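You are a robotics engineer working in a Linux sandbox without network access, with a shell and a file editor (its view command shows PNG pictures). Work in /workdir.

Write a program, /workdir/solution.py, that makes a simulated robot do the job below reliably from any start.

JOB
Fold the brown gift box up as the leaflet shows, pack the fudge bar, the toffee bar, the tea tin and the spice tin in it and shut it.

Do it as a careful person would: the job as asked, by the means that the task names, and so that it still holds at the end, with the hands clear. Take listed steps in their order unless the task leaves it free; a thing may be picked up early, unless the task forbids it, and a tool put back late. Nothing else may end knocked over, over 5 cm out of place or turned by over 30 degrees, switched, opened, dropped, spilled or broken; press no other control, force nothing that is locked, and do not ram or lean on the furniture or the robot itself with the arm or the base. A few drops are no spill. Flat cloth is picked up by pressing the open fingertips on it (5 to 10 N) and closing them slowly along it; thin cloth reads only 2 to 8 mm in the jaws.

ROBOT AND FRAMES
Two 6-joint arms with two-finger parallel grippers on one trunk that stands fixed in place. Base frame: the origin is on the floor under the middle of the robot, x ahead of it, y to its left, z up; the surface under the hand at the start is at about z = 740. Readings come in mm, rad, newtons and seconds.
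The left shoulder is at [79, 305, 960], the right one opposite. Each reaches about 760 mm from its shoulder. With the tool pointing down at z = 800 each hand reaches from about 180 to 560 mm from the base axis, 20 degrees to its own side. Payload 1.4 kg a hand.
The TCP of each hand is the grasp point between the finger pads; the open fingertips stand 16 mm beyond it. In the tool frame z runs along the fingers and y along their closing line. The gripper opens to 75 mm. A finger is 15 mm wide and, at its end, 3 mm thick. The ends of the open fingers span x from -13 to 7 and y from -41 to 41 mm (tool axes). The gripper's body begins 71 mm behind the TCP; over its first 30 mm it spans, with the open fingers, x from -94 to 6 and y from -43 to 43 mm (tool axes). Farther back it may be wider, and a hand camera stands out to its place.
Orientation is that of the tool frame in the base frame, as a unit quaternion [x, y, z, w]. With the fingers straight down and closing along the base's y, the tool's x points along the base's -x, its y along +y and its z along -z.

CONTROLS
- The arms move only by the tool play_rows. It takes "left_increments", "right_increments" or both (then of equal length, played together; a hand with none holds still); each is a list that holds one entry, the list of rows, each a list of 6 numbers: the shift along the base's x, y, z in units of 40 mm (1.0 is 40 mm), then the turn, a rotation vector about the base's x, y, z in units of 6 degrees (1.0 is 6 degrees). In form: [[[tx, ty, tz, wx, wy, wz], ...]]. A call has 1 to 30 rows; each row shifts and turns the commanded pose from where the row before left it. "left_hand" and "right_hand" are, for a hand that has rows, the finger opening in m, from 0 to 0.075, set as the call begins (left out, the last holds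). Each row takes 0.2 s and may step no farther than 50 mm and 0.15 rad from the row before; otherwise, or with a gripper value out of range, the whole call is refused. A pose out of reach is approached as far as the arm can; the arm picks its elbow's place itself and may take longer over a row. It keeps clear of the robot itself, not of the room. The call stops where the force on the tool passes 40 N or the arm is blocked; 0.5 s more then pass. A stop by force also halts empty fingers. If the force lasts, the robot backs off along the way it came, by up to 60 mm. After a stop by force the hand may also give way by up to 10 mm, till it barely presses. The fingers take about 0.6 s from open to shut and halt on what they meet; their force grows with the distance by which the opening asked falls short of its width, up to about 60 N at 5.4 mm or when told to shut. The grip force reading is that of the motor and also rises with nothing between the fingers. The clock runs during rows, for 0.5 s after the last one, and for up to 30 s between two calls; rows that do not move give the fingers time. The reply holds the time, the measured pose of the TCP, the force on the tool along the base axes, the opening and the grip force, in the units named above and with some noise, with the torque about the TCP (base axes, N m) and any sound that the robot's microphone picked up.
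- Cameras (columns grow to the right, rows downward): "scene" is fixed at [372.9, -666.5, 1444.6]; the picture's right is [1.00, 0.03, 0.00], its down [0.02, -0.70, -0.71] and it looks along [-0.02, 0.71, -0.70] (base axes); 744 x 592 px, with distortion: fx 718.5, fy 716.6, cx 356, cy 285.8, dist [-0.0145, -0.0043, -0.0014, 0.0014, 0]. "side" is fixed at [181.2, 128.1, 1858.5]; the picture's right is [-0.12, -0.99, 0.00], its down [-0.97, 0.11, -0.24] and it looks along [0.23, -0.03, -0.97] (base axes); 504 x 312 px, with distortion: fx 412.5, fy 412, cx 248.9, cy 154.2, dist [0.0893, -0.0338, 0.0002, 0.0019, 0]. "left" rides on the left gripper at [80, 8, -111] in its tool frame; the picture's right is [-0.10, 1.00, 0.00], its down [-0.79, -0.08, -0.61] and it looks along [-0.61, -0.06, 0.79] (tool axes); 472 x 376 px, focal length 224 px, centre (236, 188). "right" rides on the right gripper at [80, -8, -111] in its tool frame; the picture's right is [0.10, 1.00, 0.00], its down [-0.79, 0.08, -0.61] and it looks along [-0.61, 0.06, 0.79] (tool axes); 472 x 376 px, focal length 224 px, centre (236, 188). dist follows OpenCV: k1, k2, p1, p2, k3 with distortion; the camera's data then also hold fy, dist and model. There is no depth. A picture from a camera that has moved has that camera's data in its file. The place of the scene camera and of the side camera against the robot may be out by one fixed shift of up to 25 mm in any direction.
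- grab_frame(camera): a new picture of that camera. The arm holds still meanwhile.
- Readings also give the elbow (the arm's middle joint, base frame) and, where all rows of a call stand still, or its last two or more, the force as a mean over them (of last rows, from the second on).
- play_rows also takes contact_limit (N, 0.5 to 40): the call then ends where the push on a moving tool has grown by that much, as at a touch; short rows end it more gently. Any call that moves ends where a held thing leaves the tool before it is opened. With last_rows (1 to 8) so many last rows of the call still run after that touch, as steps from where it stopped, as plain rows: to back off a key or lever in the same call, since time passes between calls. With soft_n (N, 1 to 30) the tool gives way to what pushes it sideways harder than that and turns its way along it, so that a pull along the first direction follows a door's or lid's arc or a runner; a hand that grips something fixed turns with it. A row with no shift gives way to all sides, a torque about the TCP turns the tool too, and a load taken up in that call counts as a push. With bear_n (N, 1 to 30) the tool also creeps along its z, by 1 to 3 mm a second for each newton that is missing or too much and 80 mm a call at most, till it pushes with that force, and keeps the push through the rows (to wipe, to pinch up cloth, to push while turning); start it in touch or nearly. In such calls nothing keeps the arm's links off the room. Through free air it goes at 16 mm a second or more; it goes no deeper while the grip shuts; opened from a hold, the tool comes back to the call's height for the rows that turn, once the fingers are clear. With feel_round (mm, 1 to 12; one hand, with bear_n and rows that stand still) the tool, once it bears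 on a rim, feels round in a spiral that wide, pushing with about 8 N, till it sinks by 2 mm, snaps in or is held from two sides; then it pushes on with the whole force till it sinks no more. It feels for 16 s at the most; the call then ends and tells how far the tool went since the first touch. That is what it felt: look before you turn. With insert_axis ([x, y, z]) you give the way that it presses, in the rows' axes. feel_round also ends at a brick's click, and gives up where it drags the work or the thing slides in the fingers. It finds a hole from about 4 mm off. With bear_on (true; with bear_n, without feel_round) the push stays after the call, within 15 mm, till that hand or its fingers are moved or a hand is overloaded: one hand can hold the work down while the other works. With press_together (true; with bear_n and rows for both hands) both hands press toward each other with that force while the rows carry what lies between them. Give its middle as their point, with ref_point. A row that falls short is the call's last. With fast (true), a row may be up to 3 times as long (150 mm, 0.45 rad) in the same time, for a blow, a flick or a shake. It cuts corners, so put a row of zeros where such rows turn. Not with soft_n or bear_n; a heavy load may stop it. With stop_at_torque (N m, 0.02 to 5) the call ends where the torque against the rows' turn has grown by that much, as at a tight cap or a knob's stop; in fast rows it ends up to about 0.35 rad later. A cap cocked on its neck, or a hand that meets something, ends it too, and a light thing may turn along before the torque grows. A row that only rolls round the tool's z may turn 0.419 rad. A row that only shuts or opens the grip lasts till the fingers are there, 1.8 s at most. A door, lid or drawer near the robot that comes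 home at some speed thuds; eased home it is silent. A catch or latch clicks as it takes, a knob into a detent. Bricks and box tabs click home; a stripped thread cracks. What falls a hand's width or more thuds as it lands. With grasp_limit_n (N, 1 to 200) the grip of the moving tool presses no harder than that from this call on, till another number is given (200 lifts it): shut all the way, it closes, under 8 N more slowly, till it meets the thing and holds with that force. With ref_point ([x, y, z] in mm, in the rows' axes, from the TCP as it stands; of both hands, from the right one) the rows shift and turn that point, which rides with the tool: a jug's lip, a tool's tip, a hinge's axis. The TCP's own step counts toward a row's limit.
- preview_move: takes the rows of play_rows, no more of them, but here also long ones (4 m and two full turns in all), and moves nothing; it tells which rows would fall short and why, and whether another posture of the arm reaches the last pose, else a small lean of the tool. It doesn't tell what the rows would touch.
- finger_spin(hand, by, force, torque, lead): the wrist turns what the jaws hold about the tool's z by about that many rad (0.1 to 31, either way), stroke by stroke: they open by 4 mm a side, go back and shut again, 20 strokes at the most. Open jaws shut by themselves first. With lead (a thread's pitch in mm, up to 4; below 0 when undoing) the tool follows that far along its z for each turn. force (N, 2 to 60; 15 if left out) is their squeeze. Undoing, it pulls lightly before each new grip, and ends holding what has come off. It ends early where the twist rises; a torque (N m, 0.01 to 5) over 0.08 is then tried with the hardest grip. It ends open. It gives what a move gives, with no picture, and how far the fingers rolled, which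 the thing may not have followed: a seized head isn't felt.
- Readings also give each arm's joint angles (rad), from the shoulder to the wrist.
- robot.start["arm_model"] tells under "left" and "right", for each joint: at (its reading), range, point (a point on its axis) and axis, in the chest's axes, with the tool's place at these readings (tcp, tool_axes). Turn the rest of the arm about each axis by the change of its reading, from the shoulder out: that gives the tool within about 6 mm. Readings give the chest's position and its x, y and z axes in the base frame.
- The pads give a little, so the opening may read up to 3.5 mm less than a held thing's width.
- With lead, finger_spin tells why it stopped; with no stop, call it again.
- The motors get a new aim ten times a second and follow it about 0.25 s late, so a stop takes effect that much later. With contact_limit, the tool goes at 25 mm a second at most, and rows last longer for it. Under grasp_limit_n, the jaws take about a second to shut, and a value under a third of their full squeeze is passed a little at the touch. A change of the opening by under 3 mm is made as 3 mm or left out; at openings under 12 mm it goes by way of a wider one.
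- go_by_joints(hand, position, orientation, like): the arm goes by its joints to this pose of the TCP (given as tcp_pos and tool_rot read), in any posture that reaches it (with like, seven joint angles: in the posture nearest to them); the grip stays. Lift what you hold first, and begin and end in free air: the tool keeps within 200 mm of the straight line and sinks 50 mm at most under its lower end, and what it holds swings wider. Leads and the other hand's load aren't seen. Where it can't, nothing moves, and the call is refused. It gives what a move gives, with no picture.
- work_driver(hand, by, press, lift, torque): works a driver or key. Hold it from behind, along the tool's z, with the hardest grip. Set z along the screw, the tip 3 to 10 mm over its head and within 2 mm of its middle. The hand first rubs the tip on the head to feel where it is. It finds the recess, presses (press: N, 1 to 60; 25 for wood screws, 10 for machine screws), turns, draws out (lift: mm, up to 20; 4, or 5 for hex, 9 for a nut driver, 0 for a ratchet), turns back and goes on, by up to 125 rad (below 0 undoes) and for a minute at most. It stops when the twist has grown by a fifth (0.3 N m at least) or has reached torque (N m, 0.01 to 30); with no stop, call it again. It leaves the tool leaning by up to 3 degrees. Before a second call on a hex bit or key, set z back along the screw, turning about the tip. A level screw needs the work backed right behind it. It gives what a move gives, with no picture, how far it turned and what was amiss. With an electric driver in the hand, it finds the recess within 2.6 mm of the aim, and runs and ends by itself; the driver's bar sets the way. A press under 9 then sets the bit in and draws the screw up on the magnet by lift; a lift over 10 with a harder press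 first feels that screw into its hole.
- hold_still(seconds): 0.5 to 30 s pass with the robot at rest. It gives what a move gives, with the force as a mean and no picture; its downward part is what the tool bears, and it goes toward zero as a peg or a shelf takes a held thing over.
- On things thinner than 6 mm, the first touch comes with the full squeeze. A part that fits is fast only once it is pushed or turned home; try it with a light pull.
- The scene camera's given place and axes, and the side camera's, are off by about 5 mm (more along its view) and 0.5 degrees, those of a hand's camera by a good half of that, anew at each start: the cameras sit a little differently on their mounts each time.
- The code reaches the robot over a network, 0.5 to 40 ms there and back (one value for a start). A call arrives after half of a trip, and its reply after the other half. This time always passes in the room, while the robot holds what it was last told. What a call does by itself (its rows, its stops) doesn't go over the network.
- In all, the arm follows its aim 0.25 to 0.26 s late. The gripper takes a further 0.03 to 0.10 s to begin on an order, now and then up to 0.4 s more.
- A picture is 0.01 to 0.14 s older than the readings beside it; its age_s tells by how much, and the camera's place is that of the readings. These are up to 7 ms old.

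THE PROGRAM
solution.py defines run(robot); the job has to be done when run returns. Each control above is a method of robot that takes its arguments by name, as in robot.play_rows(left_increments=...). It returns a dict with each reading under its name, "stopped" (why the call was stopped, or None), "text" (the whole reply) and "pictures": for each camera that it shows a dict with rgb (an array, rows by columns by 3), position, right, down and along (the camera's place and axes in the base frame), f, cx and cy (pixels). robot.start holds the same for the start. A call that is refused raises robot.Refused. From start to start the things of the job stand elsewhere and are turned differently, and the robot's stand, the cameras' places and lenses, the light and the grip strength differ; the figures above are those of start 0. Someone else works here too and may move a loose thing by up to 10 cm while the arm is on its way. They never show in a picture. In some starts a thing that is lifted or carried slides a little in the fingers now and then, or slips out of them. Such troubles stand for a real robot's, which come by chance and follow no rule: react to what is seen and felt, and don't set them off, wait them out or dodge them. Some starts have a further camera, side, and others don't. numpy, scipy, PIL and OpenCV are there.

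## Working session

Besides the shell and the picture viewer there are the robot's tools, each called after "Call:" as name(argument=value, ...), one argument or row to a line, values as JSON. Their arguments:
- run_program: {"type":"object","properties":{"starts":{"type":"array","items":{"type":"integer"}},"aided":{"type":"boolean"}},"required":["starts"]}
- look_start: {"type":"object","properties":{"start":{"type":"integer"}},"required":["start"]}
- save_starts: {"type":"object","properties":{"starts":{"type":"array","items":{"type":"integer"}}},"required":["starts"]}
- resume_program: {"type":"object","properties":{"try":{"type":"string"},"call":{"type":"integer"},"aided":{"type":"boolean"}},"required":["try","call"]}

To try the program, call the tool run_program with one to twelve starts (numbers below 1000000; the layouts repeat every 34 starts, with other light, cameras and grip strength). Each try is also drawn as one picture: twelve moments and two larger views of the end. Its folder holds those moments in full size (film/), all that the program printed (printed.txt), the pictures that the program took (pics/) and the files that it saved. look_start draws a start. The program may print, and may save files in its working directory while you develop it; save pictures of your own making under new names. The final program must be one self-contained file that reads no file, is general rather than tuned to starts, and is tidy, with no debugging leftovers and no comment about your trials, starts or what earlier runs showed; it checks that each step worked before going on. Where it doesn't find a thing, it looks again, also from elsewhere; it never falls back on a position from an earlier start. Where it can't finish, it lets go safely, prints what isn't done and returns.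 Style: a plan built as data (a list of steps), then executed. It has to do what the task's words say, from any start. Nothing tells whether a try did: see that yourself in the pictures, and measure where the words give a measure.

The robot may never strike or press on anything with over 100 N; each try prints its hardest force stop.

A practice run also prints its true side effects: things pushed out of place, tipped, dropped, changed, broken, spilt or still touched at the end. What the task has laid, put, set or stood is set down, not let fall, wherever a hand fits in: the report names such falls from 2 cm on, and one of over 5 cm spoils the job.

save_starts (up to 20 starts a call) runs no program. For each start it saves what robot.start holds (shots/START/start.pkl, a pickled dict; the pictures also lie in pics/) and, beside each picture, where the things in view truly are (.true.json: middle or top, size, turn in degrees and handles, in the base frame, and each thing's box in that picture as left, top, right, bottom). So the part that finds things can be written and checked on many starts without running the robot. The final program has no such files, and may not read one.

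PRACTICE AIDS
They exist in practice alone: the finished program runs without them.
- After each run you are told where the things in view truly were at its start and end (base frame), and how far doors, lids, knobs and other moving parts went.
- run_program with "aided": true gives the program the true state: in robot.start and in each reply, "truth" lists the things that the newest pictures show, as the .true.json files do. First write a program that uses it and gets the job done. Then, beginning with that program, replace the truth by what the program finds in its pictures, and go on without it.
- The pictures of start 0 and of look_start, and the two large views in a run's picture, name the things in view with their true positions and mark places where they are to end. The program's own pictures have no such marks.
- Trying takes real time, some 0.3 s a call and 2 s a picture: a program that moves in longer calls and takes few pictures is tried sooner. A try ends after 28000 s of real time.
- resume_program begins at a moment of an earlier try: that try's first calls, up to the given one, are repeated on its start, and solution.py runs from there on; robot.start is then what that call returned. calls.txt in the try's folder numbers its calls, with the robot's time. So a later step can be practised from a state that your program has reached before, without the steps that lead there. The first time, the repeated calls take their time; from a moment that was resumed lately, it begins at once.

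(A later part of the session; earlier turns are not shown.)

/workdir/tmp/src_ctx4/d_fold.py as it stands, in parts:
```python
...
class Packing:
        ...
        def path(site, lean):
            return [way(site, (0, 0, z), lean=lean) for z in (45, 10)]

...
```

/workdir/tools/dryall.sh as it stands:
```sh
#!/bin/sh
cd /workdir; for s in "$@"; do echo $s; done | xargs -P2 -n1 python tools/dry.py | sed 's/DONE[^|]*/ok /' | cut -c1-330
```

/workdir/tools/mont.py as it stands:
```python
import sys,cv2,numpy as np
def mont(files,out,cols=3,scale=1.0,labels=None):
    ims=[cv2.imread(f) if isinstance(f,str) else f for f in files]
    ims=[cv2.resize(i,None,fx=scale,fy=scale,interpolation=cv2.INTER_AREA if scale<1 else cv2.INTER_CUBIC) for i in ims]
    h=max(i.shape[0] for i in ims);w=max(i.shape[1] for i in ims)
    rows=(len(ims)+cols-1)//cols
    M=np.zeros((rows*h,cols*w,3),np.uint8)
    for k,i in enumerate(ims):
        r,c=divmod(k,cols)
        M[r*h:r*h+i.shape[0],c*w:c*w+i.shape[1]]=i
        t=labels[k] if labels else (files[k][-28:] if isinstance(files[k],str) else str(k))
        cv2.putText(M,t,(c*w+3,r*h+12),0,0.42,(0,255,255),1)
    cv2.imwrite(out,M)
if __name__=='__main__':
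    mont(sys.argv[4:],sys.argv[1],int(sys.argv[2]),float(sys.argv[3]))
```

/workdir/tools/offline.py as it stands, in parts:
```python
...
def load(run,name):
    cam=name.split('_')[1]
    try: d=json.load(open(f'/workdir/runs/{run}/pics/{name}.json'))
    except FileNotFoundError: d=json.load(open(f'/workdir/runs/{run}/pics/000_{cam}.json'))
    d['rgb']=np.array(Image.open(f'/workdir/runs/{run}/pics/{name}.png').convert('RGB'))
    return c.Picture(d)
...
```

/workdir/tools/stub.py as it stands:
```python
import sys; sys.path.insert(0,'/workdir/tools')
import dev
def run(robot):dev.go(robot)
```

Call:
resume_program(
  try="091_start290",
  call=502,
  aided=true,
)

```text
start 290: the program ran to its end; ended at 720 s after 3 calls; force stops 2, the hardest at 40 N; side effects: giftbox flap is still touched; picture: runs/094_start290/film.png
truly, at the start (base frame, mm): brown gift box middle [452.0, -73.0, 741.0], turned -165.0 degrees; fudge bar middle [564.0, 143.0, 751.0], turned -55.0 degrees; brown gift box inside top [452.0, -75.0, 743.0], turned -165.0 degrees; toffee bar middle [315.0, -590.0, 751.0], turned -63.0 degrees; tea tin middle [370.0, 235.0, 751.0], turned -39.0 degrees; spice tin middle [342.0, -382.0, 751.0], turned -20.0 degrees; brown gift box right lid wing middle [411.0, -300.0, 741.0], turned to 0.0 degrees (shut 90.0, open 0.0); brown gift box right back ear middle [374.0, -203.0, 741.0], turned to 0.0 degrees (shut 90.0, open 0.0); brown gift box right front ear middle [318.0, -1.0, 741.0], turned to -0.0 degrees (shut 90.0, open 0.0); brown gift box lid middle [506.0, -270.0, 741.0], turned to 0.0 degrees (shut 90.0, open 0.0); brown gift box back wall middle [480.0, -174.0, 741.0], turned to -0.0 degrees (shut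 90.0, open 0.0); brown gift box inner wall middle [409.0, 83.0, 741.0], turned to -0.0 degrees (shut 90.0, open 0.0); brown gift box wall top middle [416.0, 55.0, 741.0], turned to -0.0 degrees (shut 90.0, open 0.0); brown gift box front wall middle [424.0, 28.0, 741.0], turned to -0.0 degrees (shut 90.0, open 0.0); brown gift box right side middle [346.0, -103.0, 741.0], turned to -0.0 degrees (shut 90.0, open 0.0); brown gift box lid flap middle [531.0, -362.0, 741.0], turned to 0.0 degrees (shut 90.0, open 0.0)
truly, at the end (base frame, mm): brown gift box middle [387.0, 92.0, 776.0], turned 179.0 degrees; fudge bar middle [385.0, 519.0, 751.0], turned 34.0 degrees; brown gift box inside top [387.0, 90.0, 777.0], turned 179.0 degrees; toffee bar middle [315.0, -590.0, 751.0], turned -63.0 degrees; tea tin middle [427.0, 399.0, 751.0], turned -11.0 degrees; spice tin middle [342.0, -382.0, 751.0], turned -20.0 degrees; brown gift box lid flap middle [382.0, -182.0, 762.0], turned to 77.7 degrees (shut 90.0, open 0.0); brown gift box lid middle [384.0, -104.0, 741.0], turned to -0.0 degrees (shut 90.0, open 0.0); brown gift box right lid wing middle [294.0, -106.0, 759.0], turned to 60.9 degrees (shut 90.0, open 0.0); brown gift box left lid wing middle [472.0, -109.0, 759.0], turned to 60.9 degrees (shut 90.0, open 0.0); brown gift box back wall middle [385.0, -4.0, 742.0], turned to 26.0 degrees (shut 90.0, open 0.0); brown gift box right back ear middle [330.0, 13.0, 765.0], turned to 86.8 degrees (shut 90.0, open 0.0); brown gift box left back ear middle [441.0, 9.0, 765.0], turned to 84.0 degrees (shut 90.0, open 0.0); brown gift box right front ear middle [334.0, 151.0, 832.0], turned to 89.6 degrees (shut 90.0, open 0.0); brown gift box front wall middle [388.0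, 152.0, 834.0], turned to 89.4 degrees (shut 90.0, open 0.0); brown gift box wall top middle [388.0, 138.0, 855.0], turned to 88.6 degrees (shut 90.0, open 0.0)
truly, parts that move: brown gift box right lid wing turns from 90 (shut) to 0 (open) degrees: 0 at the start, 0 to 120.2 on the way, 60.9 at the end; brown gift box right back ear turns from 90 (shut) to 0 (open) degrees: 0 at the start, -78 to 171.9 on the way, 86.8 at the end; brown gift box right front ear turns from 90 (shut) to 0 (open) degrees: -0 at the start, -78 to 170.2 on the way, 89.6 at the end; brown gift box lid turns from 90 (shut) to 0 (open) degrees: 0 at the start, -3.5 to 0.4 on the way, -0 at the end; brown gift box back wall turns from 90 (shut) to 0 (open) degrees: -0 at the start, -1.6 to 87.3 on the way, 26 at the end; brown gift box inner wall turns from 90 (shut) to 0 (open) degrees: -0 at the start, -0 to 114.5 on the way, 90.6 at the end; brown gift box wall top turns from 90 (shut) to 0 (open) degrees: -0 at the start, -0 to 98 on the way, 88.6 at the end; brown gift box front wall turns from 90 (shut) to 0 (open) degrees: -0 at the start, -0 to 90.5 on the way, 89.4 at the end
```

```bash
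cd /workdir && cp solution_091.py solution.py; grep -v "^left\|chest\|elbow\|joint" runs/094_start290/reply.txt; echo; python - <<'E'
import pickle,sys,cv2
sys.path.insert(0,'tools')
from mont import mont
o=pickle.load(open('runs/094_start290/probe.pkl','rb'))
cv2.imwrite('/tmp/m.png',o[3]['pictures']['right']['rgb'][...,::-1])
E
grep -A8 "look 102" runs/090_start275/trace.txt | cut -c1-100; grep -B3 -A1 "stopped" runs/083_start149/trace.txt | cut -c1-200 | head
```

```text
time_s: 720.4
right_tcp_pos: [380.2, -183.0, 769.3]
right_tool_rot: [-0.053, 0.993, 0.109, 0.013]
right_contact_force: [-0.7, -0.5, 3.7]
right_ft_torque: [0.12, -0.26, -0.02]
right_width: 2.2
right_grip_force: 60.0
stops so far: 2, the hardest at 40 N
stopped in row 1 (right hand): the force on the tool passed its limit at 40 N (the readings are from after the stop); the commanded pose is now the measured one

   look 102 approach:904<pinch err 1,1,0
103 pinch:955 r e0,-2,0 F0,1,1 w75 B:(382,104,0,21)
104 pinch:956 r e2,-2,0 F2,2,0 w75 
105 pinch:957 r e0,0,1 F-3,-2,1 w2 B:(384,100,0,26) flap:89
106 pinch:963 r e1,0,-2 F-2,-2,3 w2 
107 drag:1010 r e0,2,1 F-3,0,1 w2 B:(385,93,0,26)
108 fold_pan:1082 r e0,2,2 F-4,-3,5 w2 flap:134
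109 fold_pan:1085 r e-3,2,1 F-2,0,0 w2 flap:89
110 fold_pan:1086 r e-2,1,1 F-3,1,0 w40 B:(384,95,0,22) flap:69
   look 372 approach:895<pinch err 1,0,0
373 pinch:945 l e-1,0,1 F1,1,2 w75 B:(385,-97,-3,19)
374 pinch:946 l e-2,2,-1 F1,0,2 w75 
375 pinch:947 l e2,-5,15 F0,0,3 w21 B:(396,-102,-5,22) nw:34 stopped in row 1 (left hand): the force on the tool passed its limit at 40 N (the readings are from after the stop); the commanded pose is 
!! 377 fold the near wing: the left hand was held up
```

View /tmp/m.png

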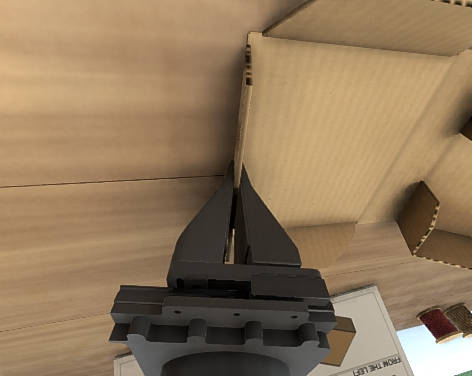

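```bash
cd /workdir && cp tools/stub.py solution.py && sh tools/dryall.sh 22 23; cp core.py solution.py && cp core.py solution_095.py && diff solution_091.py solution.py | wc -l
```

```text
22 | room 12.0 toffee bar fud 37,33/-38,422 tof -34,-25/67,-412 tea -34,38/83,395 spi 37,-30/201,-488 | ok | 721
23 | room 12.0 fudge bar fud -34,-25/-259,-122 tof 37,33/398,101 tea 37,-30/-243,-359 spi -34,38/220,150 | ok | 754
23
```

Call:
run_program(
  starts=[296,297,298,299,300,301,302,303,304,305,306,307],
)

```text
start 296: the program ran to its end; ended at 965 s after 626 calls; force stops 0; side effects: none; picture: runs/095_start296/film.png
truly, at the start (base frame, mm): brown gift box middle [443.0, -66.0, 741.0], turned -18.0 degrees; fudge bar middle [248.0, 272.0, 751.0], turned -61.0 degrees; brown gift box inside top [443.0, -64.0, 743.0], turned -18.0 degrees; toffee bar middle [227.0, 3.0, 751.0], turned -20.0 degrees; tea tin middle [239.0, 129.0, 751.0], turned 6.0 degrees; spice tin middle [407.0, -312.0, 751.0], turned 38.0 degrees; brown gift box wall top middle [402.0, -193.0, 741.0], turned to -0.0 degrees (shut 90.0, open 0.0); brown gift box inner wall middle [394.0, -220.0, 741.0], turned to -0.0 degrees (shut 90.0, open 0.0); brown gift box front wall middle [411.0, -166.0, 741.0], turned to -0.0 degrees (shut 90.0, open 0.0); brown gift box left front ear middle [307.0, -133.0, 741.0], turned to -0.0 degrees (shut 90.0, open 0.0); brown gift box left back ear middle [370.0, 67.0, 741.0], turned to 0.0 degrees (shut 90.0, open 0.0); brown gift box left lid wing middle [411.0, 162.0, 741.0], turned to 0.0 degrees (shut 90.0, open 0.0); brown gift box left side middle [338.0, -33.0, 741.0], turned to -0.0 degrees (shut 90.0, open 0.0);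 brown gift box right front ear middle [515.0, -199.0, 741.0], turned to -0.0 degrees (shut 90.0, open 0.0); brown gift box back wall middle [474.0, 34.0, 741.0], turned to -0.0 degrees (shut 90.0, open 0.0); brown gift box lid middle [504.0, 129.0, 741.0], turned to 0.0 degrees (shut 90.0, open 0.0)
truly, at the end (base frame, mm): brown gift box middle [385.0, -33.0, 741.0], turned -1.0 degrees; fudge bar middle [420.0, 2.0, 754.0], turned -90.0 degrees; brown gift box inside top [385.0, -31.0, 743.0], turned -1.0 degrees; toffee bar middle [349.0, -56.0, 754.0], turned -91.0 degrees; tea tin middle [350.0, 7.0, 754.0], turned 1.0 degrees; spice tin middle [420.0, -66.0, 754.0], turned 118.0 degrees; brown gift box wall top middle [384.0, -109.0, 793.0], turned to 88.7 degrees (shut 90.0, open 0.0); brown gift box left front ear middle [330.0, -108.0, 767.0], turned to 89.6 degrees (shut 90.0, open 0.0); brown gift box front wall middle [384.0, -112.0, 767.0], turned to 89.4 degrees (shut 90.0, open 0.0); brown gift box lid flap middle [384.0, -101.0, 774.0], turned to 88.1 degrees (shut 90.0, open 0.0); brown gift box inner wall middle [384.0, -105.0, 768.0], turned to 90.5 degrees (shut 90.0, open 0.0); brown gift box right front ear middle [439.0, -109.0, 767.0], turned to 89.6 degrees (shut 90.0, open 0.0); brown gift box left back ear middle [331.0, 44.0, 767.0], turned to 89.5 degrees (shut 90.0, open 0.0); brown gift box back wall middle [386.0, 47.0, 767.0], turned to 87.4 degrees (shut 90.0, open 0.0); brown gift box lid middle [385.0, -26.0, 794.0], turned to 91.5 degrees (shut 90.0, open 0.0); brown gift box left lid wing middle [307.0, -28.0, 774.0], turned to 92.3 degrees (shut 90.0, open 0.0)
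truly, parts that move: brown gift box wall top turns from 90 (shut) to 0 (open) degrees: -0 at the start, -0 to 97.4 on the way, 88.7 at the end; brown gift box inner wall turns from 90 (shut) to 0 (open) degrees: -0 at the start, -0 to 110.2 on the way, 90.5 at the end; brown gift box front wall turns from 90 (shut) to 0 (open) degrees: -0 at the start, -0 to 90.5 on the way, 89.4 at the end; brown gift box left front ear turns from 90 (shut) to 0 (open) degrees: -0 at the start, -76.1 to 170.1 on the way, 89.6 at the end; brown gift box left back ear turns from 90 (shut) to 0 (open) degrees: 0 at the start, -76 to 169.3 on the way, 89.5 at the end; brown gift box left lid wing turns from 90 (shut) to 0 (open) degrees: 0 at the start, 0 to 172 on the way, 92.3 at the end; brown gift box left side turns from 90 (shut) to 0 (open) degrees: -0 at the start, -0 to 160.5 on the way, 90.1 at the end; brown gift box right front ear turns from 90 (shut) to 0 (open) degrees: -0 at the start, -77.1 to 171.9 on the way, 89.6 at the end
The box is folded, packed and shut.

start 297: the program ran to its end; ended at 1037 s after 696 calls; force stops 1, the hardest at 40 N; side effects: none; picture: runs/095_start297/film.png
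truly, at the start (base frame, mm): brown gift box middle [471.0, -63.0, 741.0], turned 176.0 degrees; fudge bar middle [666.0, 297.0, 751.0], turned -76.0 degrees; brown gift box inside top [471.0, -65.0, 743.0], turned 176.0 degrees; toffee bar middle [664.0, -343.0, 751.0], turned -43.0 degrees; tea tin middle [347.0, 211.0, 751.0], turned 9.0 degrees; spice tin middle [379.0, -465.0, 751.0], turned -28.0 degrees; brown gift box right front ear middle [370.0, 50.0, 741.0], turned to -0.0 degrees (shut 90.0, open 0.0); brown gift box right side middle [362.0, -55.0, 741.0], turned to -0.0 degrees (shut 90.0, open 0.0); brown gift box right back ear middle [354.0, -159.0, 741.0], turned to 0.0 degrees (shut 90.0, open 0.0); brown gift box right lid wing middle [357.0, -263.0, 741.0], turned to 0.0 degrees (shut 90.0, open 0.0); brown gift box front wall middle [479.0, 41.0, 741.0], turned to -0.0 degrees (shut 90.0, open 0.0); brown gift box wall top middle [481.0, 70.0, 741.0], turned to -0.0 degrees (shut 90.0, open 0.0); brown gift box inner wall middle [483.0, 98.0, 741.0], turned to -0.0 degrees (shut 90.0, open 0.0); brown gift box back wall middle [463.0, -168.0, 741.0], turned to -0.0 degrees (shut 90.0, open 0.0); brown gift box lid middle [456.0, -267.0, 741.0], turned to 0.0 degrees (shut 90.0, open 0.0); brown gift box lid flap middle [449.0, -362.0, 741.0], turned to 0.0 degrees (shut 90.0, open 0.0)
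truly, at the end (base frame, mm): brown gift box middle [385.0, 30.0, 741.0], turned -180.0 degrees; fudge bar middle [346.0, 58.0, 754.0], turned -89.0 degrees; brown gift box inside top [385.0, 28.0, 743.0], turned -180.0 degrees; toffee bar middle [418.0, -3.0, 754.0], turned 91.0 degrees; tea tin middle [419.0, 63.0, 754.0], turned -64.0 degrees; spice tin middle [347.0, -13.0, 754.0], turned 86.0 degrees; brown gift box wall top middle [384.0, 106.0, 793.0], turned to 90.0 degrees (shut 90.0, open 0.0); brown gift box right front ear middle [330.0, 105.0, 767.0], turned to 89.6 degrees (shut 90.0, open 0.0); brown gift box front wall middle [384.0, 109.0, 767.0], turned to 89.4 degrees (shut 90.0, open 0.0); brown gift box lid flap middle [384.0, 98.0, 774.0], turned to 87.8 degrees (shut 90.0, open 0.0); brown gift box inner wall middle [384.0, 102.0, 767.0], turned to 89.2 degrees (shut 90.0, open 0.0); brown gift box left front ear middle [439.0, 106.0, 767.0], turned to 89.6 degrees (shut 90.0, open 0.0); brown gift box right back ear middle [330.0, -46.0, 767.0], turned to 89.4 degrees (shut 90.0, open 0.0); brown gift box back wall middle [386.0, -50.0, 767.0], turned to 87.5 degrees (shut 90.0, open 0.0); brown gift box lid middle [385.0, 23.0, 794.0], turned to 91.7 degrees (shut 90.0, open 0.0); brown gift box right lid wing middle [306.0, 26.0, 774.0], turned to 91.5 degrees (shut 90.0, open 0.0)
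truly, parts that move: brown gift box right front ear turns from 90 (shut) to 0 (open) degrees: -0 at the start, -77.1 to 169.7 on the way, 89.6 at the end; brown gift box right side turns from 90 (shut) to 0 (open) degrees: -0 at the start, -0 to 160.8 on the way, 89.7 at the end; brown gift box right back ear turns from 90 (shut) to 0 (open) degrees: 0 at the start, -77.1 to 166.2 on the way, 89.4 at the end; brown gift box right lid wing turns from 90 (shut) to 0 (open) degrees: 0 at the start, 0 to 172 on the way, 91.5 at the end; brown gift box front wall turns from 90 (shut) to 0 (open) degrees: -0 at the start, -0 to 90.5 on the way, 89.4 at the end; brown gift box wall top turns from 90 (shut) to 0 (open) degrees: -0 at the start, -0 to 98.1 on the way, 90 at the end; brown gift box inner wall turns from 90 (shut) to 0 (open) degrees: -0 at the start, -0 to 113.5 on the way, 89.2 at the end; brown gift box back wall turns from 90 (shut) to 0 (open) degrees: -0 at the start, -1.8 to 90.5 on the way, 87.5 at the end
The box is folded, packed and shut.

start 298: the program ran to its end; ended at 970 s after 646 calls; force stops 0; side effects: none; picture: runs/095_start298/film.png
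truly, at the start (base frame, mm): brown gift box middle [348.0, -187.0, 741.0], turned 35.0 degrees; fudge bar middle [336.0, 348.0, 751.0], turned -2.0 degrees; brown gift box inside top [347.0, -186.0, 743.0], turned 35.0 degrees; toffee bar middle [555.0, -441.0, 751.0], turned 8.0 degrees; tea tin middle [432.0, 145.0, 751.0], turned 105.0 degrees; spice tin middle [475.0, -520.0, 751.0], turned 162.0 degrees; brown gift box left front ear middle [318.0, -336.0, 741.0], turned to -0.0 degrees (shut 90.0, open 0.0); brown gift box left side middle [258.0, -250.0, 741.0], turned to 0.0 degrees (shut 90.0, open 0.0); brown gift box inner wall middle [441.0, -320.0, 741.0], turned to -0.0 degrees (shut 90.0, open 0.0); brown gift box wall top middle [424.0, -297.0, 741.0], turned to -0.0 degrees (shut 90.0, open 0.0); brown gift box front wall middle [408.0, -273.0, 741.0], turned to -0.0 degrees (shut 90.0, open 0.0); brown gift box right lid wing middle [310.0, 40.0, 741.0], turned to 0.0 degrees (shut 90.0, open 0.0); brown gift box lid flap middle [176.0, 58.0, 741.0], turned to 0.0 degrees (shut 90.0, open 0.0)
truly, at the end (base frame, mm): brown gift box middle [385.0, -30.0, 741.0], turned 0.0 degrees; fudge bar middle [420.0, 5.0, 754.0], turned -90.0 degrees; brown gift box inside top [385.0, -29.0, 743.0], turned 0.0 degrees; toffee bar middle [349.0, -56.0, 754.0], turned 90.0 degrees; tea tin middle [419.0, -59.0, 754.0], turned 28.0 degrees; spice tin middle [350.0, 7.0, 754.0], turned -81.0 degrees; brown gift box wall top middle [385.0, -106.0, 793.0], turned to 89.0 degrees (shut 90.0, open 0.0); brown gift box left front ear middle [330.0, -106.0, 767.0], turned to 89.6 degrees (shut 90.0, open 0.0); brown gift box front wall middle [385.0, -110.0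, 767.0], turned to 89.4 degrees (shut 90.0, open 0.0); brown gift box lid flap middle [385.0, -98.0, 774.0], turned to 88.0 degrees (shut 90.0, open 0.0); brown gift box inner wall middle [385.0, -103.0, 767.0], turned to 90.2 degrees (shut 90.0, open 0.0); brown gift box right front ear middle [440.0, -106.0, 767.0], turned to 89.6 degrees (shut 90.0, open 0.0); brown gift box left back ear middle [330.0, 46.0, 767.0], turned to 89.4 degrees (shut 90.0, open 0.0); brown gift box back wall middle [385.0, 50.0, 767.0], turned to 87.5 degrees (shut 90.0, open 0.0); brown gift box lid middle [385.0, -23.0, 794.0], turned to 91.6 degrees (shut 90.0, open 0.0); brown gift box left lid wing middle [307.0, -26.0, 774.0], turned to 93.0 degrees (shut 90.0, open 0.0)
truly, parts that move: brown gift box left front ear turns from 90 (shut) to 0 (open) degrees: -0 at the start, -76.5 to 169.7 on the way, 89.6 at the end; brown gift box left side turns from 90 (shut) to 0 (open) degrees: 0 at the start, 0 to 160.6 on the way, 89.7 at the end; brown gift box inner wall turns from 90 (shut) to 0 (open) degrees: -0 at the start, -0 to 114.1 on the way, 90.2 at the end; brown gift box wall top turns from 90 (shut) to 0 (open) degrees: -0 at the start, -0.1 to 97.8 on the way, 89 at the end; brown gift box front wall turns from 90 (shut) to 0 (open) degrees: -0 at the start, -0 to 90.5 on the way, 89.4 at the end; brown gift box right lid wing turns from 90 (shut) to 0 (open) degrees: 0 at the start, 0 to 172 on the way, 93.1 at the end; brown gift box lid flap turns from 90 (shut) to 0 (open) degrees: 0 at the start, 0 to 134.4 on the way, 88 at the end; brown gift box lid turns from 90 (shut) to 0 (open) degrees: -0 at the start, -3.2 to 92.1 on the way, 91.6 at the end
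The box is folded, packed and shut.

start 299: the program ran to its end; ended at 1011 s after 681 calls; force stops 1, the hardest at 40 N; side effects: none; picture: runs/095_start299/film.png
truly, at the start (base frame, mm): brown gift box middle [421.0, -4.0, 741.0], turned -18.0 degrees; fudge bar middle [394.0, 432.0, 751.0], turned -156.0 degrees; brown gift box inside top [422.0, -3.0, 743.0], turned -18.0 degrees; toffee bar middle [358.0, -247.0, 751.0], turned -109.0 degrees; tea tin middle [482.0, 534.0, 751.0], turned -177.0 degrees; spice tin middle [613.0, -233.0, 751.0], turned -49.0 degrees; brown gift box left front ear middle [284.0, -70.0, 741.0], turned to -0.0 degrees (shut 90.0, open 0.0); brown gift box left side middle [317.0, 30.0, 741.0], turned to -0.0 degrees (shut 90.0, open 0.0); brown gift box front wall middle [389.0, -104.0, 741.0], turned to -0.0 degrees (shut 90.0, open 0.0); brown gift box wall top middle [380.0, -131.0, 741.0], turned to -0.0 degrees (shut 90.0, open 0.0); brown gift box left back ear middle [350.0, 129.0, 741.0], turned to 0.0 degrees (shut 90.0, open 0.0); brown gift box inner wall middle [371.0, -158.0, 741.0], turned to -0.0 degrees (shut 90.0, open 0.0); brown gift box left lid wing middle [392.0, 224.0, 741.0], turned to 0.0 degrees (shut 90.0, open 0.0); brown gift box back wall middle [454.0, 95.0, 741.0], turned to -0.0 degrees (shut 90.0, open 0.0); brown gift box lid middle [485.0, 190.0, 741.0], turned to 0.0 degrees (shut 90.0, open 0.0); brown gift box right front ear middle [492.0, -138.0, 741.0], turned to -0.0 degrees (shut 90.0, open 0.0)
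truly, at the end (base frame, mm): brown gift box middle [385.0, -32.0, 741.0], turned -1.0 degrees; fudge bar middle [420.0, 2.0, 754.0], turned 89.0 degrees; brown gift box inside top [385.0, -30.0, 743.0], turned -1.0 degrees; toffee bar middle [351.0, -58.0, 754.0], turned -90.0 degrees; tea tin middle [350.0, 8.0, 754.0], turned 72.0 degrees; spice tin middle [421.0, -62.0, 754.0], turned 32.0 degrees; brown gift box wall top middle [384.0, -108.0, 793.0], turned to 89.1 degrees (shut 90.0, open 0.0); brown gift box left front ear middle [330.0, -107.0, 767.0], turned to 89.6 degrees (shut 90.0, open 0.0); brown gift box front wall middle [384.0, -111.0, 767.0], turned to 89.4 degrees (shut 90.0, open 0.0); brown gift box inner wall middle [384.0, -104.0, 767.0], turned to 90.1 degrees (shut 90.0, open 0.0); brown gift box lid flap middle [384.0, -100.0, 773.0], turned to 87.7 degrees (shut 90.0, open 0.0); brown gift box right front ear middle [439.0, -109.0, 767.0], turned to 89.6 degrees (shut 90.0, open 0.0); brown gift box left back ear middle [331.0, 44.0, 767.0], turned to 89.5 degrees (shut 90.0, open 0.0); brown gift box back wall middle [386.0, 48.0, 767.0], turned to 87.5 degrees (shut 90.0, open 0.0); brown gift box lid middle [385.0, -25.0, 793.0], turned to 91.9 degrees (shut 90.0, open 0.0); brown gift box left lid wing middle [306.0, -28.0, 774.0], turned to 91.1 degrees (shut 90.0, open 0.0)
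truly, parts that move: brown gift box left front ear turns from 90 (shut) to 0 (open) degrees: -0 at the start, -77.7 to 170.1 on the way, 89.6 at the end; brown gift box left side turns from 90 (shut) to 0 (open) degrees: -0 at the start, -0 to 160.9 on the way, 90.4 at the end; brown gift box front wall turns from 90 (shut) to 0 (open) degrees: -0 at the start, -0 to 90.5 on the way, 89.4 at the end; brown gift box wall top turns from 90 (shut) to 0 (open) degrees: -0 at the start, -0.1 to 97.7 on the way, 89.1 at the end; brown gift box left back ear turns from 90 (shut) to 0 (open) degrees: 0 at the start, -77.6 to 171.9 on the way, 89.5 at the end; brown gift box inner wall turns from 90 (shut) to 0 (open) degrees: -0 at the start, -0 to 104.1 on the way, 90.1 at the end; brown gift box left lid wing turns from 90 (shut) to 0 (open) degrees: 0 at the start, 0 to 172 on the way, 91.1 at the end; brown gift box back wall turns from 90 (shut) to 0 (open) degrees: -0 at the start, -1.8 to 90.5 on the way, 87.5 at the end
The box is folded, packed and shut.

start 300: the program ran to its end; ended at 916 s after 594 calls; force stops 0; side effects: none; picture: runs/095_start300/film.png
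truly, at the start (base frame, mm): brown gift box middle [527.0, -128.0, 741.0], turned -13.0 degrees; fudge bar middle [509.0, 274.0, 751.0], turned -136.0 degrees; brown gift box inside top [527.0, -126.0, 743.0], turned -13.0 degrees; toffee bar middle [545.0, -390.0, 751.0], turned 142.0 degrees; tea tin middle [387.0, 255.0, 751.0], turned 56.0 degrees; spice tin middle [543.0, -512.0, 751.0], turned 59.0 degrees; brown gift box left front ear middle [396.0, -205.0, 741.0], turned to -0.0 degrees (shut 90.0, open 0.0); brown gift box inner wall middle [489.0, -286.0, 741.0], turned to -0.0 degrees (shut 90.0, open 0.0); brown gift box wall top middle [496.0, -258.0, 741.0], turned to -0.0 degrees (shut 90.0, open 0.0); brown gift box front wall middle [503.0, -230.0, 741.0], turned to -0.0 degrees (shut 90.0, open 0.0); brown gift box left side middle [420.0, -103.0, 741.0], turned to -0.0 degrees (shut 90.0, open 0.0); brown gift box left back ear middle [444.0, -1.0, 741.0], turned to 0.0 degrees (shut 90.0, open 0.0); brown gift box left lid wing middle [478.0, 97.0, 741.0], turned to 0.0 degrees (shut 90.0, open 0.0); brown gift box right front ear middle [609.0, -255.0, 741.0], turned to -0.0 degrees (shut 90.0, open 0.0); brown gift box back wall middle [551.0, -26.0, 741.0], turned to -0.0 degrees (shut 90.0, open 0.0); brown gift box right side middle [634.0, -153.0, 741.0], turned to -0.0 degrees (shut 90.0, open 0.0)
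truly, at the end (base frame, mm): brown gift box middle [384.0, -27.0, 741.0], turned -1.0 degrees; fudge bar middle [419.0, 6.0, 754.0], turned 90.0 degrees; brown gift box inside top [384.0, -26.0, 743.0], turned -1.0 degrees; toffee bar middle [347.0, -57.0, 754.0], turned -91.0 degrees; tea tin middle [349.0, 16.0, 754.0], turned -13.0 degrees; spice tin middle [419.0, -60.0, 754.0], turned 168.0 degrees; brown gift box wall top middle [383.0, -103.0, 793.0], turned to 89.7 degrees (shut 90.0, open 0.0); brown gift box left front ear middle [328.0, -102.0, 767.0], turned to 89.6 degrees (shut 90.0, open 0.0); brown gift box front wall middle [383.0, -107.0, 767.0], turned to 89.4 degrees (shut 90.0, open 0.0); brown gift box lid flap middle [383.0, -95.0, 774.0], turned to 88.1 degrees (shut 90.0, open 0.0); brown gift box inner wall middle [383.0, -100.0, 767.0], turned to 89.5 degrees (shut 90.0, open 0.0); brown gift box right front ear middle [437.0, -104.0, 767.0], turned to 89.6 degrees (shut 90.0, open 0.0); brown gift box left back ear middle [330.0, 49.0, 767.0], turned to 89.5 degrees (shut 90.0, open 0.0); brown gift box back wall middle [385.0, 53.0, 767.0], turned to 87.5 degrees (shut 90.0, open 0.0); brown gift box lid middle [384.0, -20.0, 794.0], turned to 91.5 degrees (shut 90.0, open 0.0); brown gift box right back ear middle [440.0, 48.0, 767.0], turned to 89.5 degrees (shut 90.0, open 0.0)
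truly, parts that move: brown gift box left front ear turns from 90 (shut) to 0 (open) degrees: -0 at the start, -77.5 to 170.8 on the way, 89.6 at the end; brown gift box inner wall turns from 90 (shut) to 0 (open) degrees: -0 at the start, -0 to 113.4 on the way, 89.5 at the end; brown gift box wall top turns from 90 (shut) to 0 (open) degrees: -0 at the start, -0 to 97.6 on the way, 89.7 at the end; brown gift box front wall turns from 90 (shut) to 0 (open) degrees: -0 at the start, -0 to 90.5 on the way, 89.4 at the end; brown gift box left side turns from 90 (shut) to 0 (open) degrees: -0 at the start, -0 to 160.8 on the way, 90.3 at the end; brown gift box left back ear turns from 90 (shut) to 0 (open) degrees: 0 at the start, -77.4 to 168.5 on the way, 89.5 at the end; brown gift box left lid wing turns from 90 (shut) to 0 (open) degrees: 0 at the start, 0 to 172 on the way, 93.3 at the end; brown gift box right front ear turns from 90 (shut) to 0 (open) degrees: -0 at the start, -77.1 to 170.8 on the way, 89.6 at the end
The box is folded, packed and shut.

start 301: the program ran to its end; ended at 967 s after 618 calls; force stops 0; side effects: none; picture: runs/095_start301/film.png
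truly, at the start (base frame, mm): brown gift box middle [509.0, 11.0, 741.0], turned -159.0 degrees; fudge bar middle [394.0, 327.0, 751.0], turned 38.0 degrees; brown gift box inside top [509.0, 10.0, 743.0], turned -159.0 degrees; toffee bar middle [450.0, -472.0, 751.0], turned 117.0 degrees; tea tin middle [601.0, 455.0, 751.0], turned -105.0 degrees; spice tin middle [397.0, -260.0, 751.0], turned 107.0 degrees; brown gift box right back ear middle [444.0, -126.0, 741.0], turned to 0.0 degrees (shut 90.0, open 0.0); brown gift box right lid wing middle [491.0, -218.0, 741.0], turned to 0.0 degrees (shut 90.0, open 0.0); brown gift box right side middle [406.0, -28.0, 741.0], turned to -0.0 degrees (shut 90.0, open 0.0); brown gift box right front ear middle [369.0, 70.0, 741.0], turned to -0.0 degrees (shut 90.0, open 0.0); brown gift box inner wall middle [450.0, 162.0, 741.0], turned to -0.0 degrees (shut 90.0, open 0.0); brown gift box wall top middle [460.0, 136.0, 741.0], turned to -0.0 degrees (shut 90.0, open 0.0); brown gift box back wall middle [546.0, -87.0, 741.0], turned to -0.0 degrees (shut 90.0, open 0.0); brown gift box front wall middle [471.0, 109.0, 741.0], turned to -0.0 degrees (shut 90.0, open 0.0); brown gift box lid middle [582.0, -179.0, 741.0], turned to 0.0 degrees (shut 90.0, open 0.0); brown gift box lid flap middle [616.0, -268.0, 741.0], turned to 0.0 degrees (shut 90.0, open 0.0)
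truly, at the end (base frame, mm): brown gift box middle [384.0, 35.0, 741.0], turned -180.0 degrees; fudge bar middle [346.0, 62.0, 754.0], turned -90.0 degrees; brown gift box inside top [384.0, 34.0, 743.0], turned -180.0 degrees; toffee bar middle [418.0, 0.0, 754.0], turned -90.0 degrees; tea tin middle [419.0, 64.0, 754.0], turned 152.0 degrees; brown gift box wall top middle [384.0, 111.0, 793.0], turned to 89.6 degrees (shut 90.0, open 0.0); brown gift box right front ear middle [329.0, 111.0, 767.0], turned to 89.6 degrees (shut 90.0, open 0.0); brown gift box front wall middle [384.0, 115.0, 767.0], turned to 89.4 degrees (shut 90.0, open 0.0); brown gift box lid flap middle [384.0, 103.0, 774.0], turned to 87.9 degrees (shut 90.0, open 0.0); brown gift box inner wall middle [384.0, 108.0, 767.0], turned to 89.6 degrees (shut 90.0, open 0.0); brown gift box left front ear middle [438.0, 111.0, 767.0], turned to 89.6 degrees (shut 90.0, open 0.0); brown gift box right back ear middle [329.0, -41.0, 767.0], turned to 89.5 degrees (shut 90.0, open 0.0); brown gift box back wall middle [384.0, -45.0, 767.0], turned to 87.5 degrees (shut 90.0, open 0.0); brown gift box lid middle [384.0, 28.0, 794.0], turned to 91.7 degrees (shut 90.0, open 0.0); brown gift box right side middle [300.0, 35.0, 767.0], turned to 90.3 degrees (shut 90.0, open 0.0); brown gift box left back ear middle [440.0, -40.0, 767.0], turned to 89.5 degrees (shut 90.0, open 0.0)
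truly, parts that move: brown gift box right back ear turns from 90 (shut) to 0 (open) degrees: 0 at the start, -77.4 to 169.6 on the way, 89.5 at the end; brown gift box right lid wing turns from 90 (shut) to 0 (open) degrees: 0 at the start, 0 to 172 on the way, 92.8 at the end; brown gift box right side turns from 90 (shut) to 0 (open) degrees: -0 at the start, -0 to 160.9 on the way, 90.3 at the end; brown gift box right front ear turns from 90 (shut) to 0 (open) degrees: -0 at the start, -77.4 to 170.4 on the way, 89.6 at the end; brown gift box inner wall turns from 90 (shut) to 0 (open) degrees: -0 at the start, -0 to 110 on the way, 89.6 at the end; brown gift box wall top turns from 90 (shut) to 0 (open) degrees: -0 at the start, -0.1 to 97.9 on the way, 89.6 at the end; brown gift box back wall turns from 90 (shut) to 0 (open) degrees: -0 at the start, -1.7 to 90.5 on the way, 87.5 at the end; brown gift box front wall turns from 90 (shut) to 0 (open) degrees: -0 at the start, -0 to 90.5 on the way, 89.4 at the end
The box is folded, packed and shut.

start 302: the program ran to its end; ended at 940 s after 627 calls; force stops 1, the hardest at 40 N; side effects: none; picture: runs/095_start302/film.png
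truly, at the start (base frame, mm): brown gift box middle [481.0, -158.0, 741.0], turned 25.0 degrees; fudge bar middle [454.0, 221.0, 751.0], turned -146.0 degrees; brown gift box inside top [481.0, -156.0, 743.0], turned 25.0 degrees; toffee bar middle [404.0, -383.0, 751.0], turned 66.0 degrees; tea tin middle [366.0, 258.0, 751.0], turned 105.0 degrees; spice tin middle [684.0, -438.0, 751.0], turned 112.0 degrees; brown gift box left side middle [382.0, -204.0, 741.0], turned to -0.0 degrees (shut 90.0, open 0.0); brown gift box left front ear middle [426.0, -299.0, 741.0], turned to -0.0 degrees (shut 90.0, open 0.0); brown gift box left lid wing middle [304.0, -11.0, 741.0], turned to 0.0 degrees (shut 90.0, open 0.0); brown gift box left back ear middle [338.0, -109.0, 741.0], turned to 0.0 degrees (shut 90.0, open 0.0); brown gift box lid flap middle [355.0, 113.0, 741.0], turned to 0.0 degrees (shut 90.0, open 0.0); brown gift box lid middle [395.0, 27.0, 741.0], turned to 0.0 degrees (shut 90.0, open 0.0); brown gift box front wall middle [526.0, -253.0, 741.0], turned to -0.0 degrees (shut 90.0, open 0.0); brown gift box wall top middle [538.0, -279.0, 741.0], turned to -0.0 degrees (shut 90.0, open 0.0); brown gift box inner wall middle [550.0, -305.0, 741.0], turned to -0.0 degrees (shut 90.0, open 0.0); brown gift box back wall middle [437.0, -63.0, 741.0], turned to -0.0 degrees (shut 90.0, open 0.0)
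truly, at the end (base frame, mm): brown gift box middle [386.0, -33.0, 741.0], turned 0.0 degrees; fudge bar middle [420.0, 2.0, 754.0], turned 89.0 degrees; brown gift box inside top [386.0, -31.0, 743.0], turned 0.0 degrees; toffee bar middle [350.0, -58.0, 754.0], turned 90.0 degrees; tea tin middle [350.0, 9.0, 754.0], turned 26.0 degrees; spice tin middle [422.0, -70.0, 754.0], turned -153.0 degrees; brown gift box wall top middle [385.0, -109.0, 793.0], turned to 89.4 degrees (shut 90.0, open 0.0); brown gift box left front ear middle [331.0, -109.0, 767.0], turned to 89.6 degrees (shut 90.0, open 0.0); brown gift box front wall middle [385.0, -112.0, 767.0], turned to 89.4 degrees (shut 90.0, open 0.0); brown gift box lid flap middle [385.0, -101.0, 773.0], turned to 87.7 degrees (shut 90.0, open 0.0); brown gift box inner wall middle [385.0, -105.0, 767.0], turned to 89.8 degrees (shut 90.0, open 0.0); brown gift box right front ear middle [440.0, -109.0, 767.0], turned to 89.6 degrees (shut 90.0, open 0.0); brown gift box left back ear middle [331.0, 43.0, 767.0], turned to 89.5 degrees (shut 90.0, open 0.0); brown gift box back wall middle [386.0, 47.0, 767.0], turned to 87.5 degrees (shut 90.0, open 0.0); brown gift box lid middle [386.0, -26.0, 793.0], turned to 91.9 degrees (shut 90.0, open 0.0); brown gift box left lid wing middle [307.0, -29.0, 774.0], turned to 92.9 degrees (shut 90.0, open 0.0)
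truly, parts that move: brown gift box left side turns from 90 (shut) to 0 (open) degrees: -0 at the start, -0 to 160.5 on the way, 90.5 at the end; brown gift box left front ear turns from 90 (shut) to 0 (open) degrees: -0 at the start, -76.4 to 169.3 on the way, 89.6 at the end; brown gift box left lid wing turns from 90 (shut) to 0 (open) degrees: 0 at the start, 0 to 172 on the way, 92.9 at the end; brown gift box left back ear turns from 90 (shut) to 0 (open) degrees: 0 at the start, -76.3 to 171.3 on the way, 89.5 at the end; brown gift box lid flap turns from 90 (shut) to 0 (open) degrees: 0 at the start, 0 to 132 on the way, 87.7 at the end; brown gift box lid turns from 90 (shut) to 0 (open) degrees: 0 at the start, -3.1 to 92.1 on the way, 91.9 at the end; brown gift box front wall turns from 90 (shut) to 0 (open) degrees: -0 at the start, -0 to 90.5 on the way, 89.4 at the end; brown gift box wall top turns from 90 (shut) to 0 (open) degrees: -0 at the start, -0.1 to 97.7 on the way, 89.4 at the end
fold the near side up: the right hand was held up
The box is folded, packed and shut.

start 303: the program ran to its end; ended at 1002 s after 650 calls; force stops 0; side effects: none; picture: runs/095_start303/film.png
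truly, at the start (base frame, mm): brown gift box middle [443.0, -77.0, 741.0], turned -156.0 degrees; fudge bar middle [290.0, 290.0, 751.0], turned 106.0 degrees; brown gift box inside top [444.0, -79.0, 743.0], turned -156.0 degrees; toffee bar middle [432.0, -444.0, 751.0], turned -179.0 degrees; tea tin middle [267.0, 110.0, 751.0], turned -142.0 degrees; spice tin middle [526.0, -572.0, 751.0], turned -21.0 degrees; brown gift box right front ear middle [300.0, -26.0, 741.0], turned to -0.0 degrees (shut 90.0, open 0.0); brown gift box inner wall middle [377.0, 71.0, 741.0], turned to -0.0 degrees (shut 90.0, open 0.0); brown gift box wall top middle [389.0, 45.0, 741.0], turned to -0.0 degrees (shut 90.0, open 0.0); brown gift box front wall middle [401.0, 18.0, 741.0], turned to -0.0 degrees (shut 90.0, open 0.0); brown gift box right back ear middle [385.0, -217.0, 741.0], turned to 0.0 degrees (shut 90.0, open 0.0); brown gift box right side middle [343.0, -122.0, 741.0], turned to -0.0 degrees (shut 90.0, open 0.0); brown gift box right lid wing middle [436.0, -307.0, 741.0], turned to 0.0 degrees (shut 90.0, open 0.0); brown gift box left front ear middle [501.0, 63.0, 741.0], turned to -0.0 degrees (shut 90.0, open 0.0); brown gift box back wall middle [485.0, -173.0, 741.0], turned to -0.0 degrees (shut 90.0, open 0.0); brown gift box lid middle [526.0, -264.0, 741.0], turned to 0.0 degrees (shut 90.0, open 0.0)
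truly, at the end (base frame, mm): brown gift box middle [381.0, 25.0, 741.0], turned 180.0 degrees; fudge bar middle [343.0, 56.0, 754.0], turned 91.0 degrees; brown gift box inside top [381.0, 23.0, 743.0], turned 180.0 degrees; toffee bar middle [413.0, -7.0, 754.0], turned -90.0 degrees; tea tin middle [416.0, 56.0, 754.0], turned 166.0 degrees; spice tin middle [346.0, -14.0, 754.0], turned 104.0 degrees; brown gift box wall top middle [381.0, 101.0, 793.0], turned to 88.9 degrees (shut 90.0, open 0.0); brown gift box right front ear middle [327.0, 101.0, 767.0], turned to 89.6 degrees (shut 90.0, open 0.0); brown gift box front wall middle [381.0, 104.0, 767.0], turned to 89.4 degrees (shut 90.0, open 0.0); brown gift box inner wall middle [381.0, 97.0, 767.0], turned to 90.3 degrees (shut 90.0, open 0.0); brown gift box lid flap middle [381.0, 92.0, 773.0], turned to 87.8 degrees (shut 90.0, open 0.0); brown gift box left front ear middle [436.0, 101.0, 767.0], turned to 89.6 degrees (shut 90.0, open 0.0); brown gift box right back ear middle [326.0, -51.0, 767.0], turned to 89.5 degrees (shut 90.0, open 0.0); brown gift box back wall middle [381.0, -56.0, 767.0], turned to 87.5 degrees (shut 90.0, open 0.0); brown gift box left back ear middle [436.0, -51.0, 767.0], turned to 89.5 degrees (shut 90.0, open 0.0); brown gift box lid middle [381.0, 18.0, 793.0], turned to 91.8 degrees (shut 90.0, open 0.0)
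truly, parts that move: brown gift box right front ear turns from 90 (shut) to 0 (open) degrees: -0 at the start, -78.4 to 170.2 on the way, 89.6 at the end; brown gift box inner wall turns from 90 (shut) to 0 (open) degrees: -0 at the start, -0 to 109.2 on the way, 90.3 at the end; brown gift box wall top turns from 90 (shut) to 0 (open) degrees: -0 at the start, -0 to 97.2 on the way, 88.9 at the end; brown gift box front wall turns from 90 (shut) to 0 (open) degrees: -0 at the start, -0 to 90.5 on the way, 89.4 at the end; brown gift box right back ear turns from 90 (shut) to 0 (open) degrees: 0 at the start, -78.4 to 171.9 on the way, 89.5 at the end; brown gift box right side turns from 90 (shut) to 0 (open) degrees: -0 at the start, -0 to 161.1 on the way, 90.6 at the end; brown gift box right lid wing turns from 90 (shut) to 0 (open) degrees: 0 at the start, 0 to 172 on the way, 90.5 at the end; brown gift box left front ear turns from 90 (shut) to 0 (open) degrees: -0 at the start, -77.8 to 166.3 on the way, 89.6 at the end
pack the tea tin: the left hand was held up
The box is folded, packed and shut.

start 304: the program ran to its end; ended at 932 s after 616 calls; force stops 3, the hardest at 46 N; side effects: none; picture: runs/095_start304/film.png
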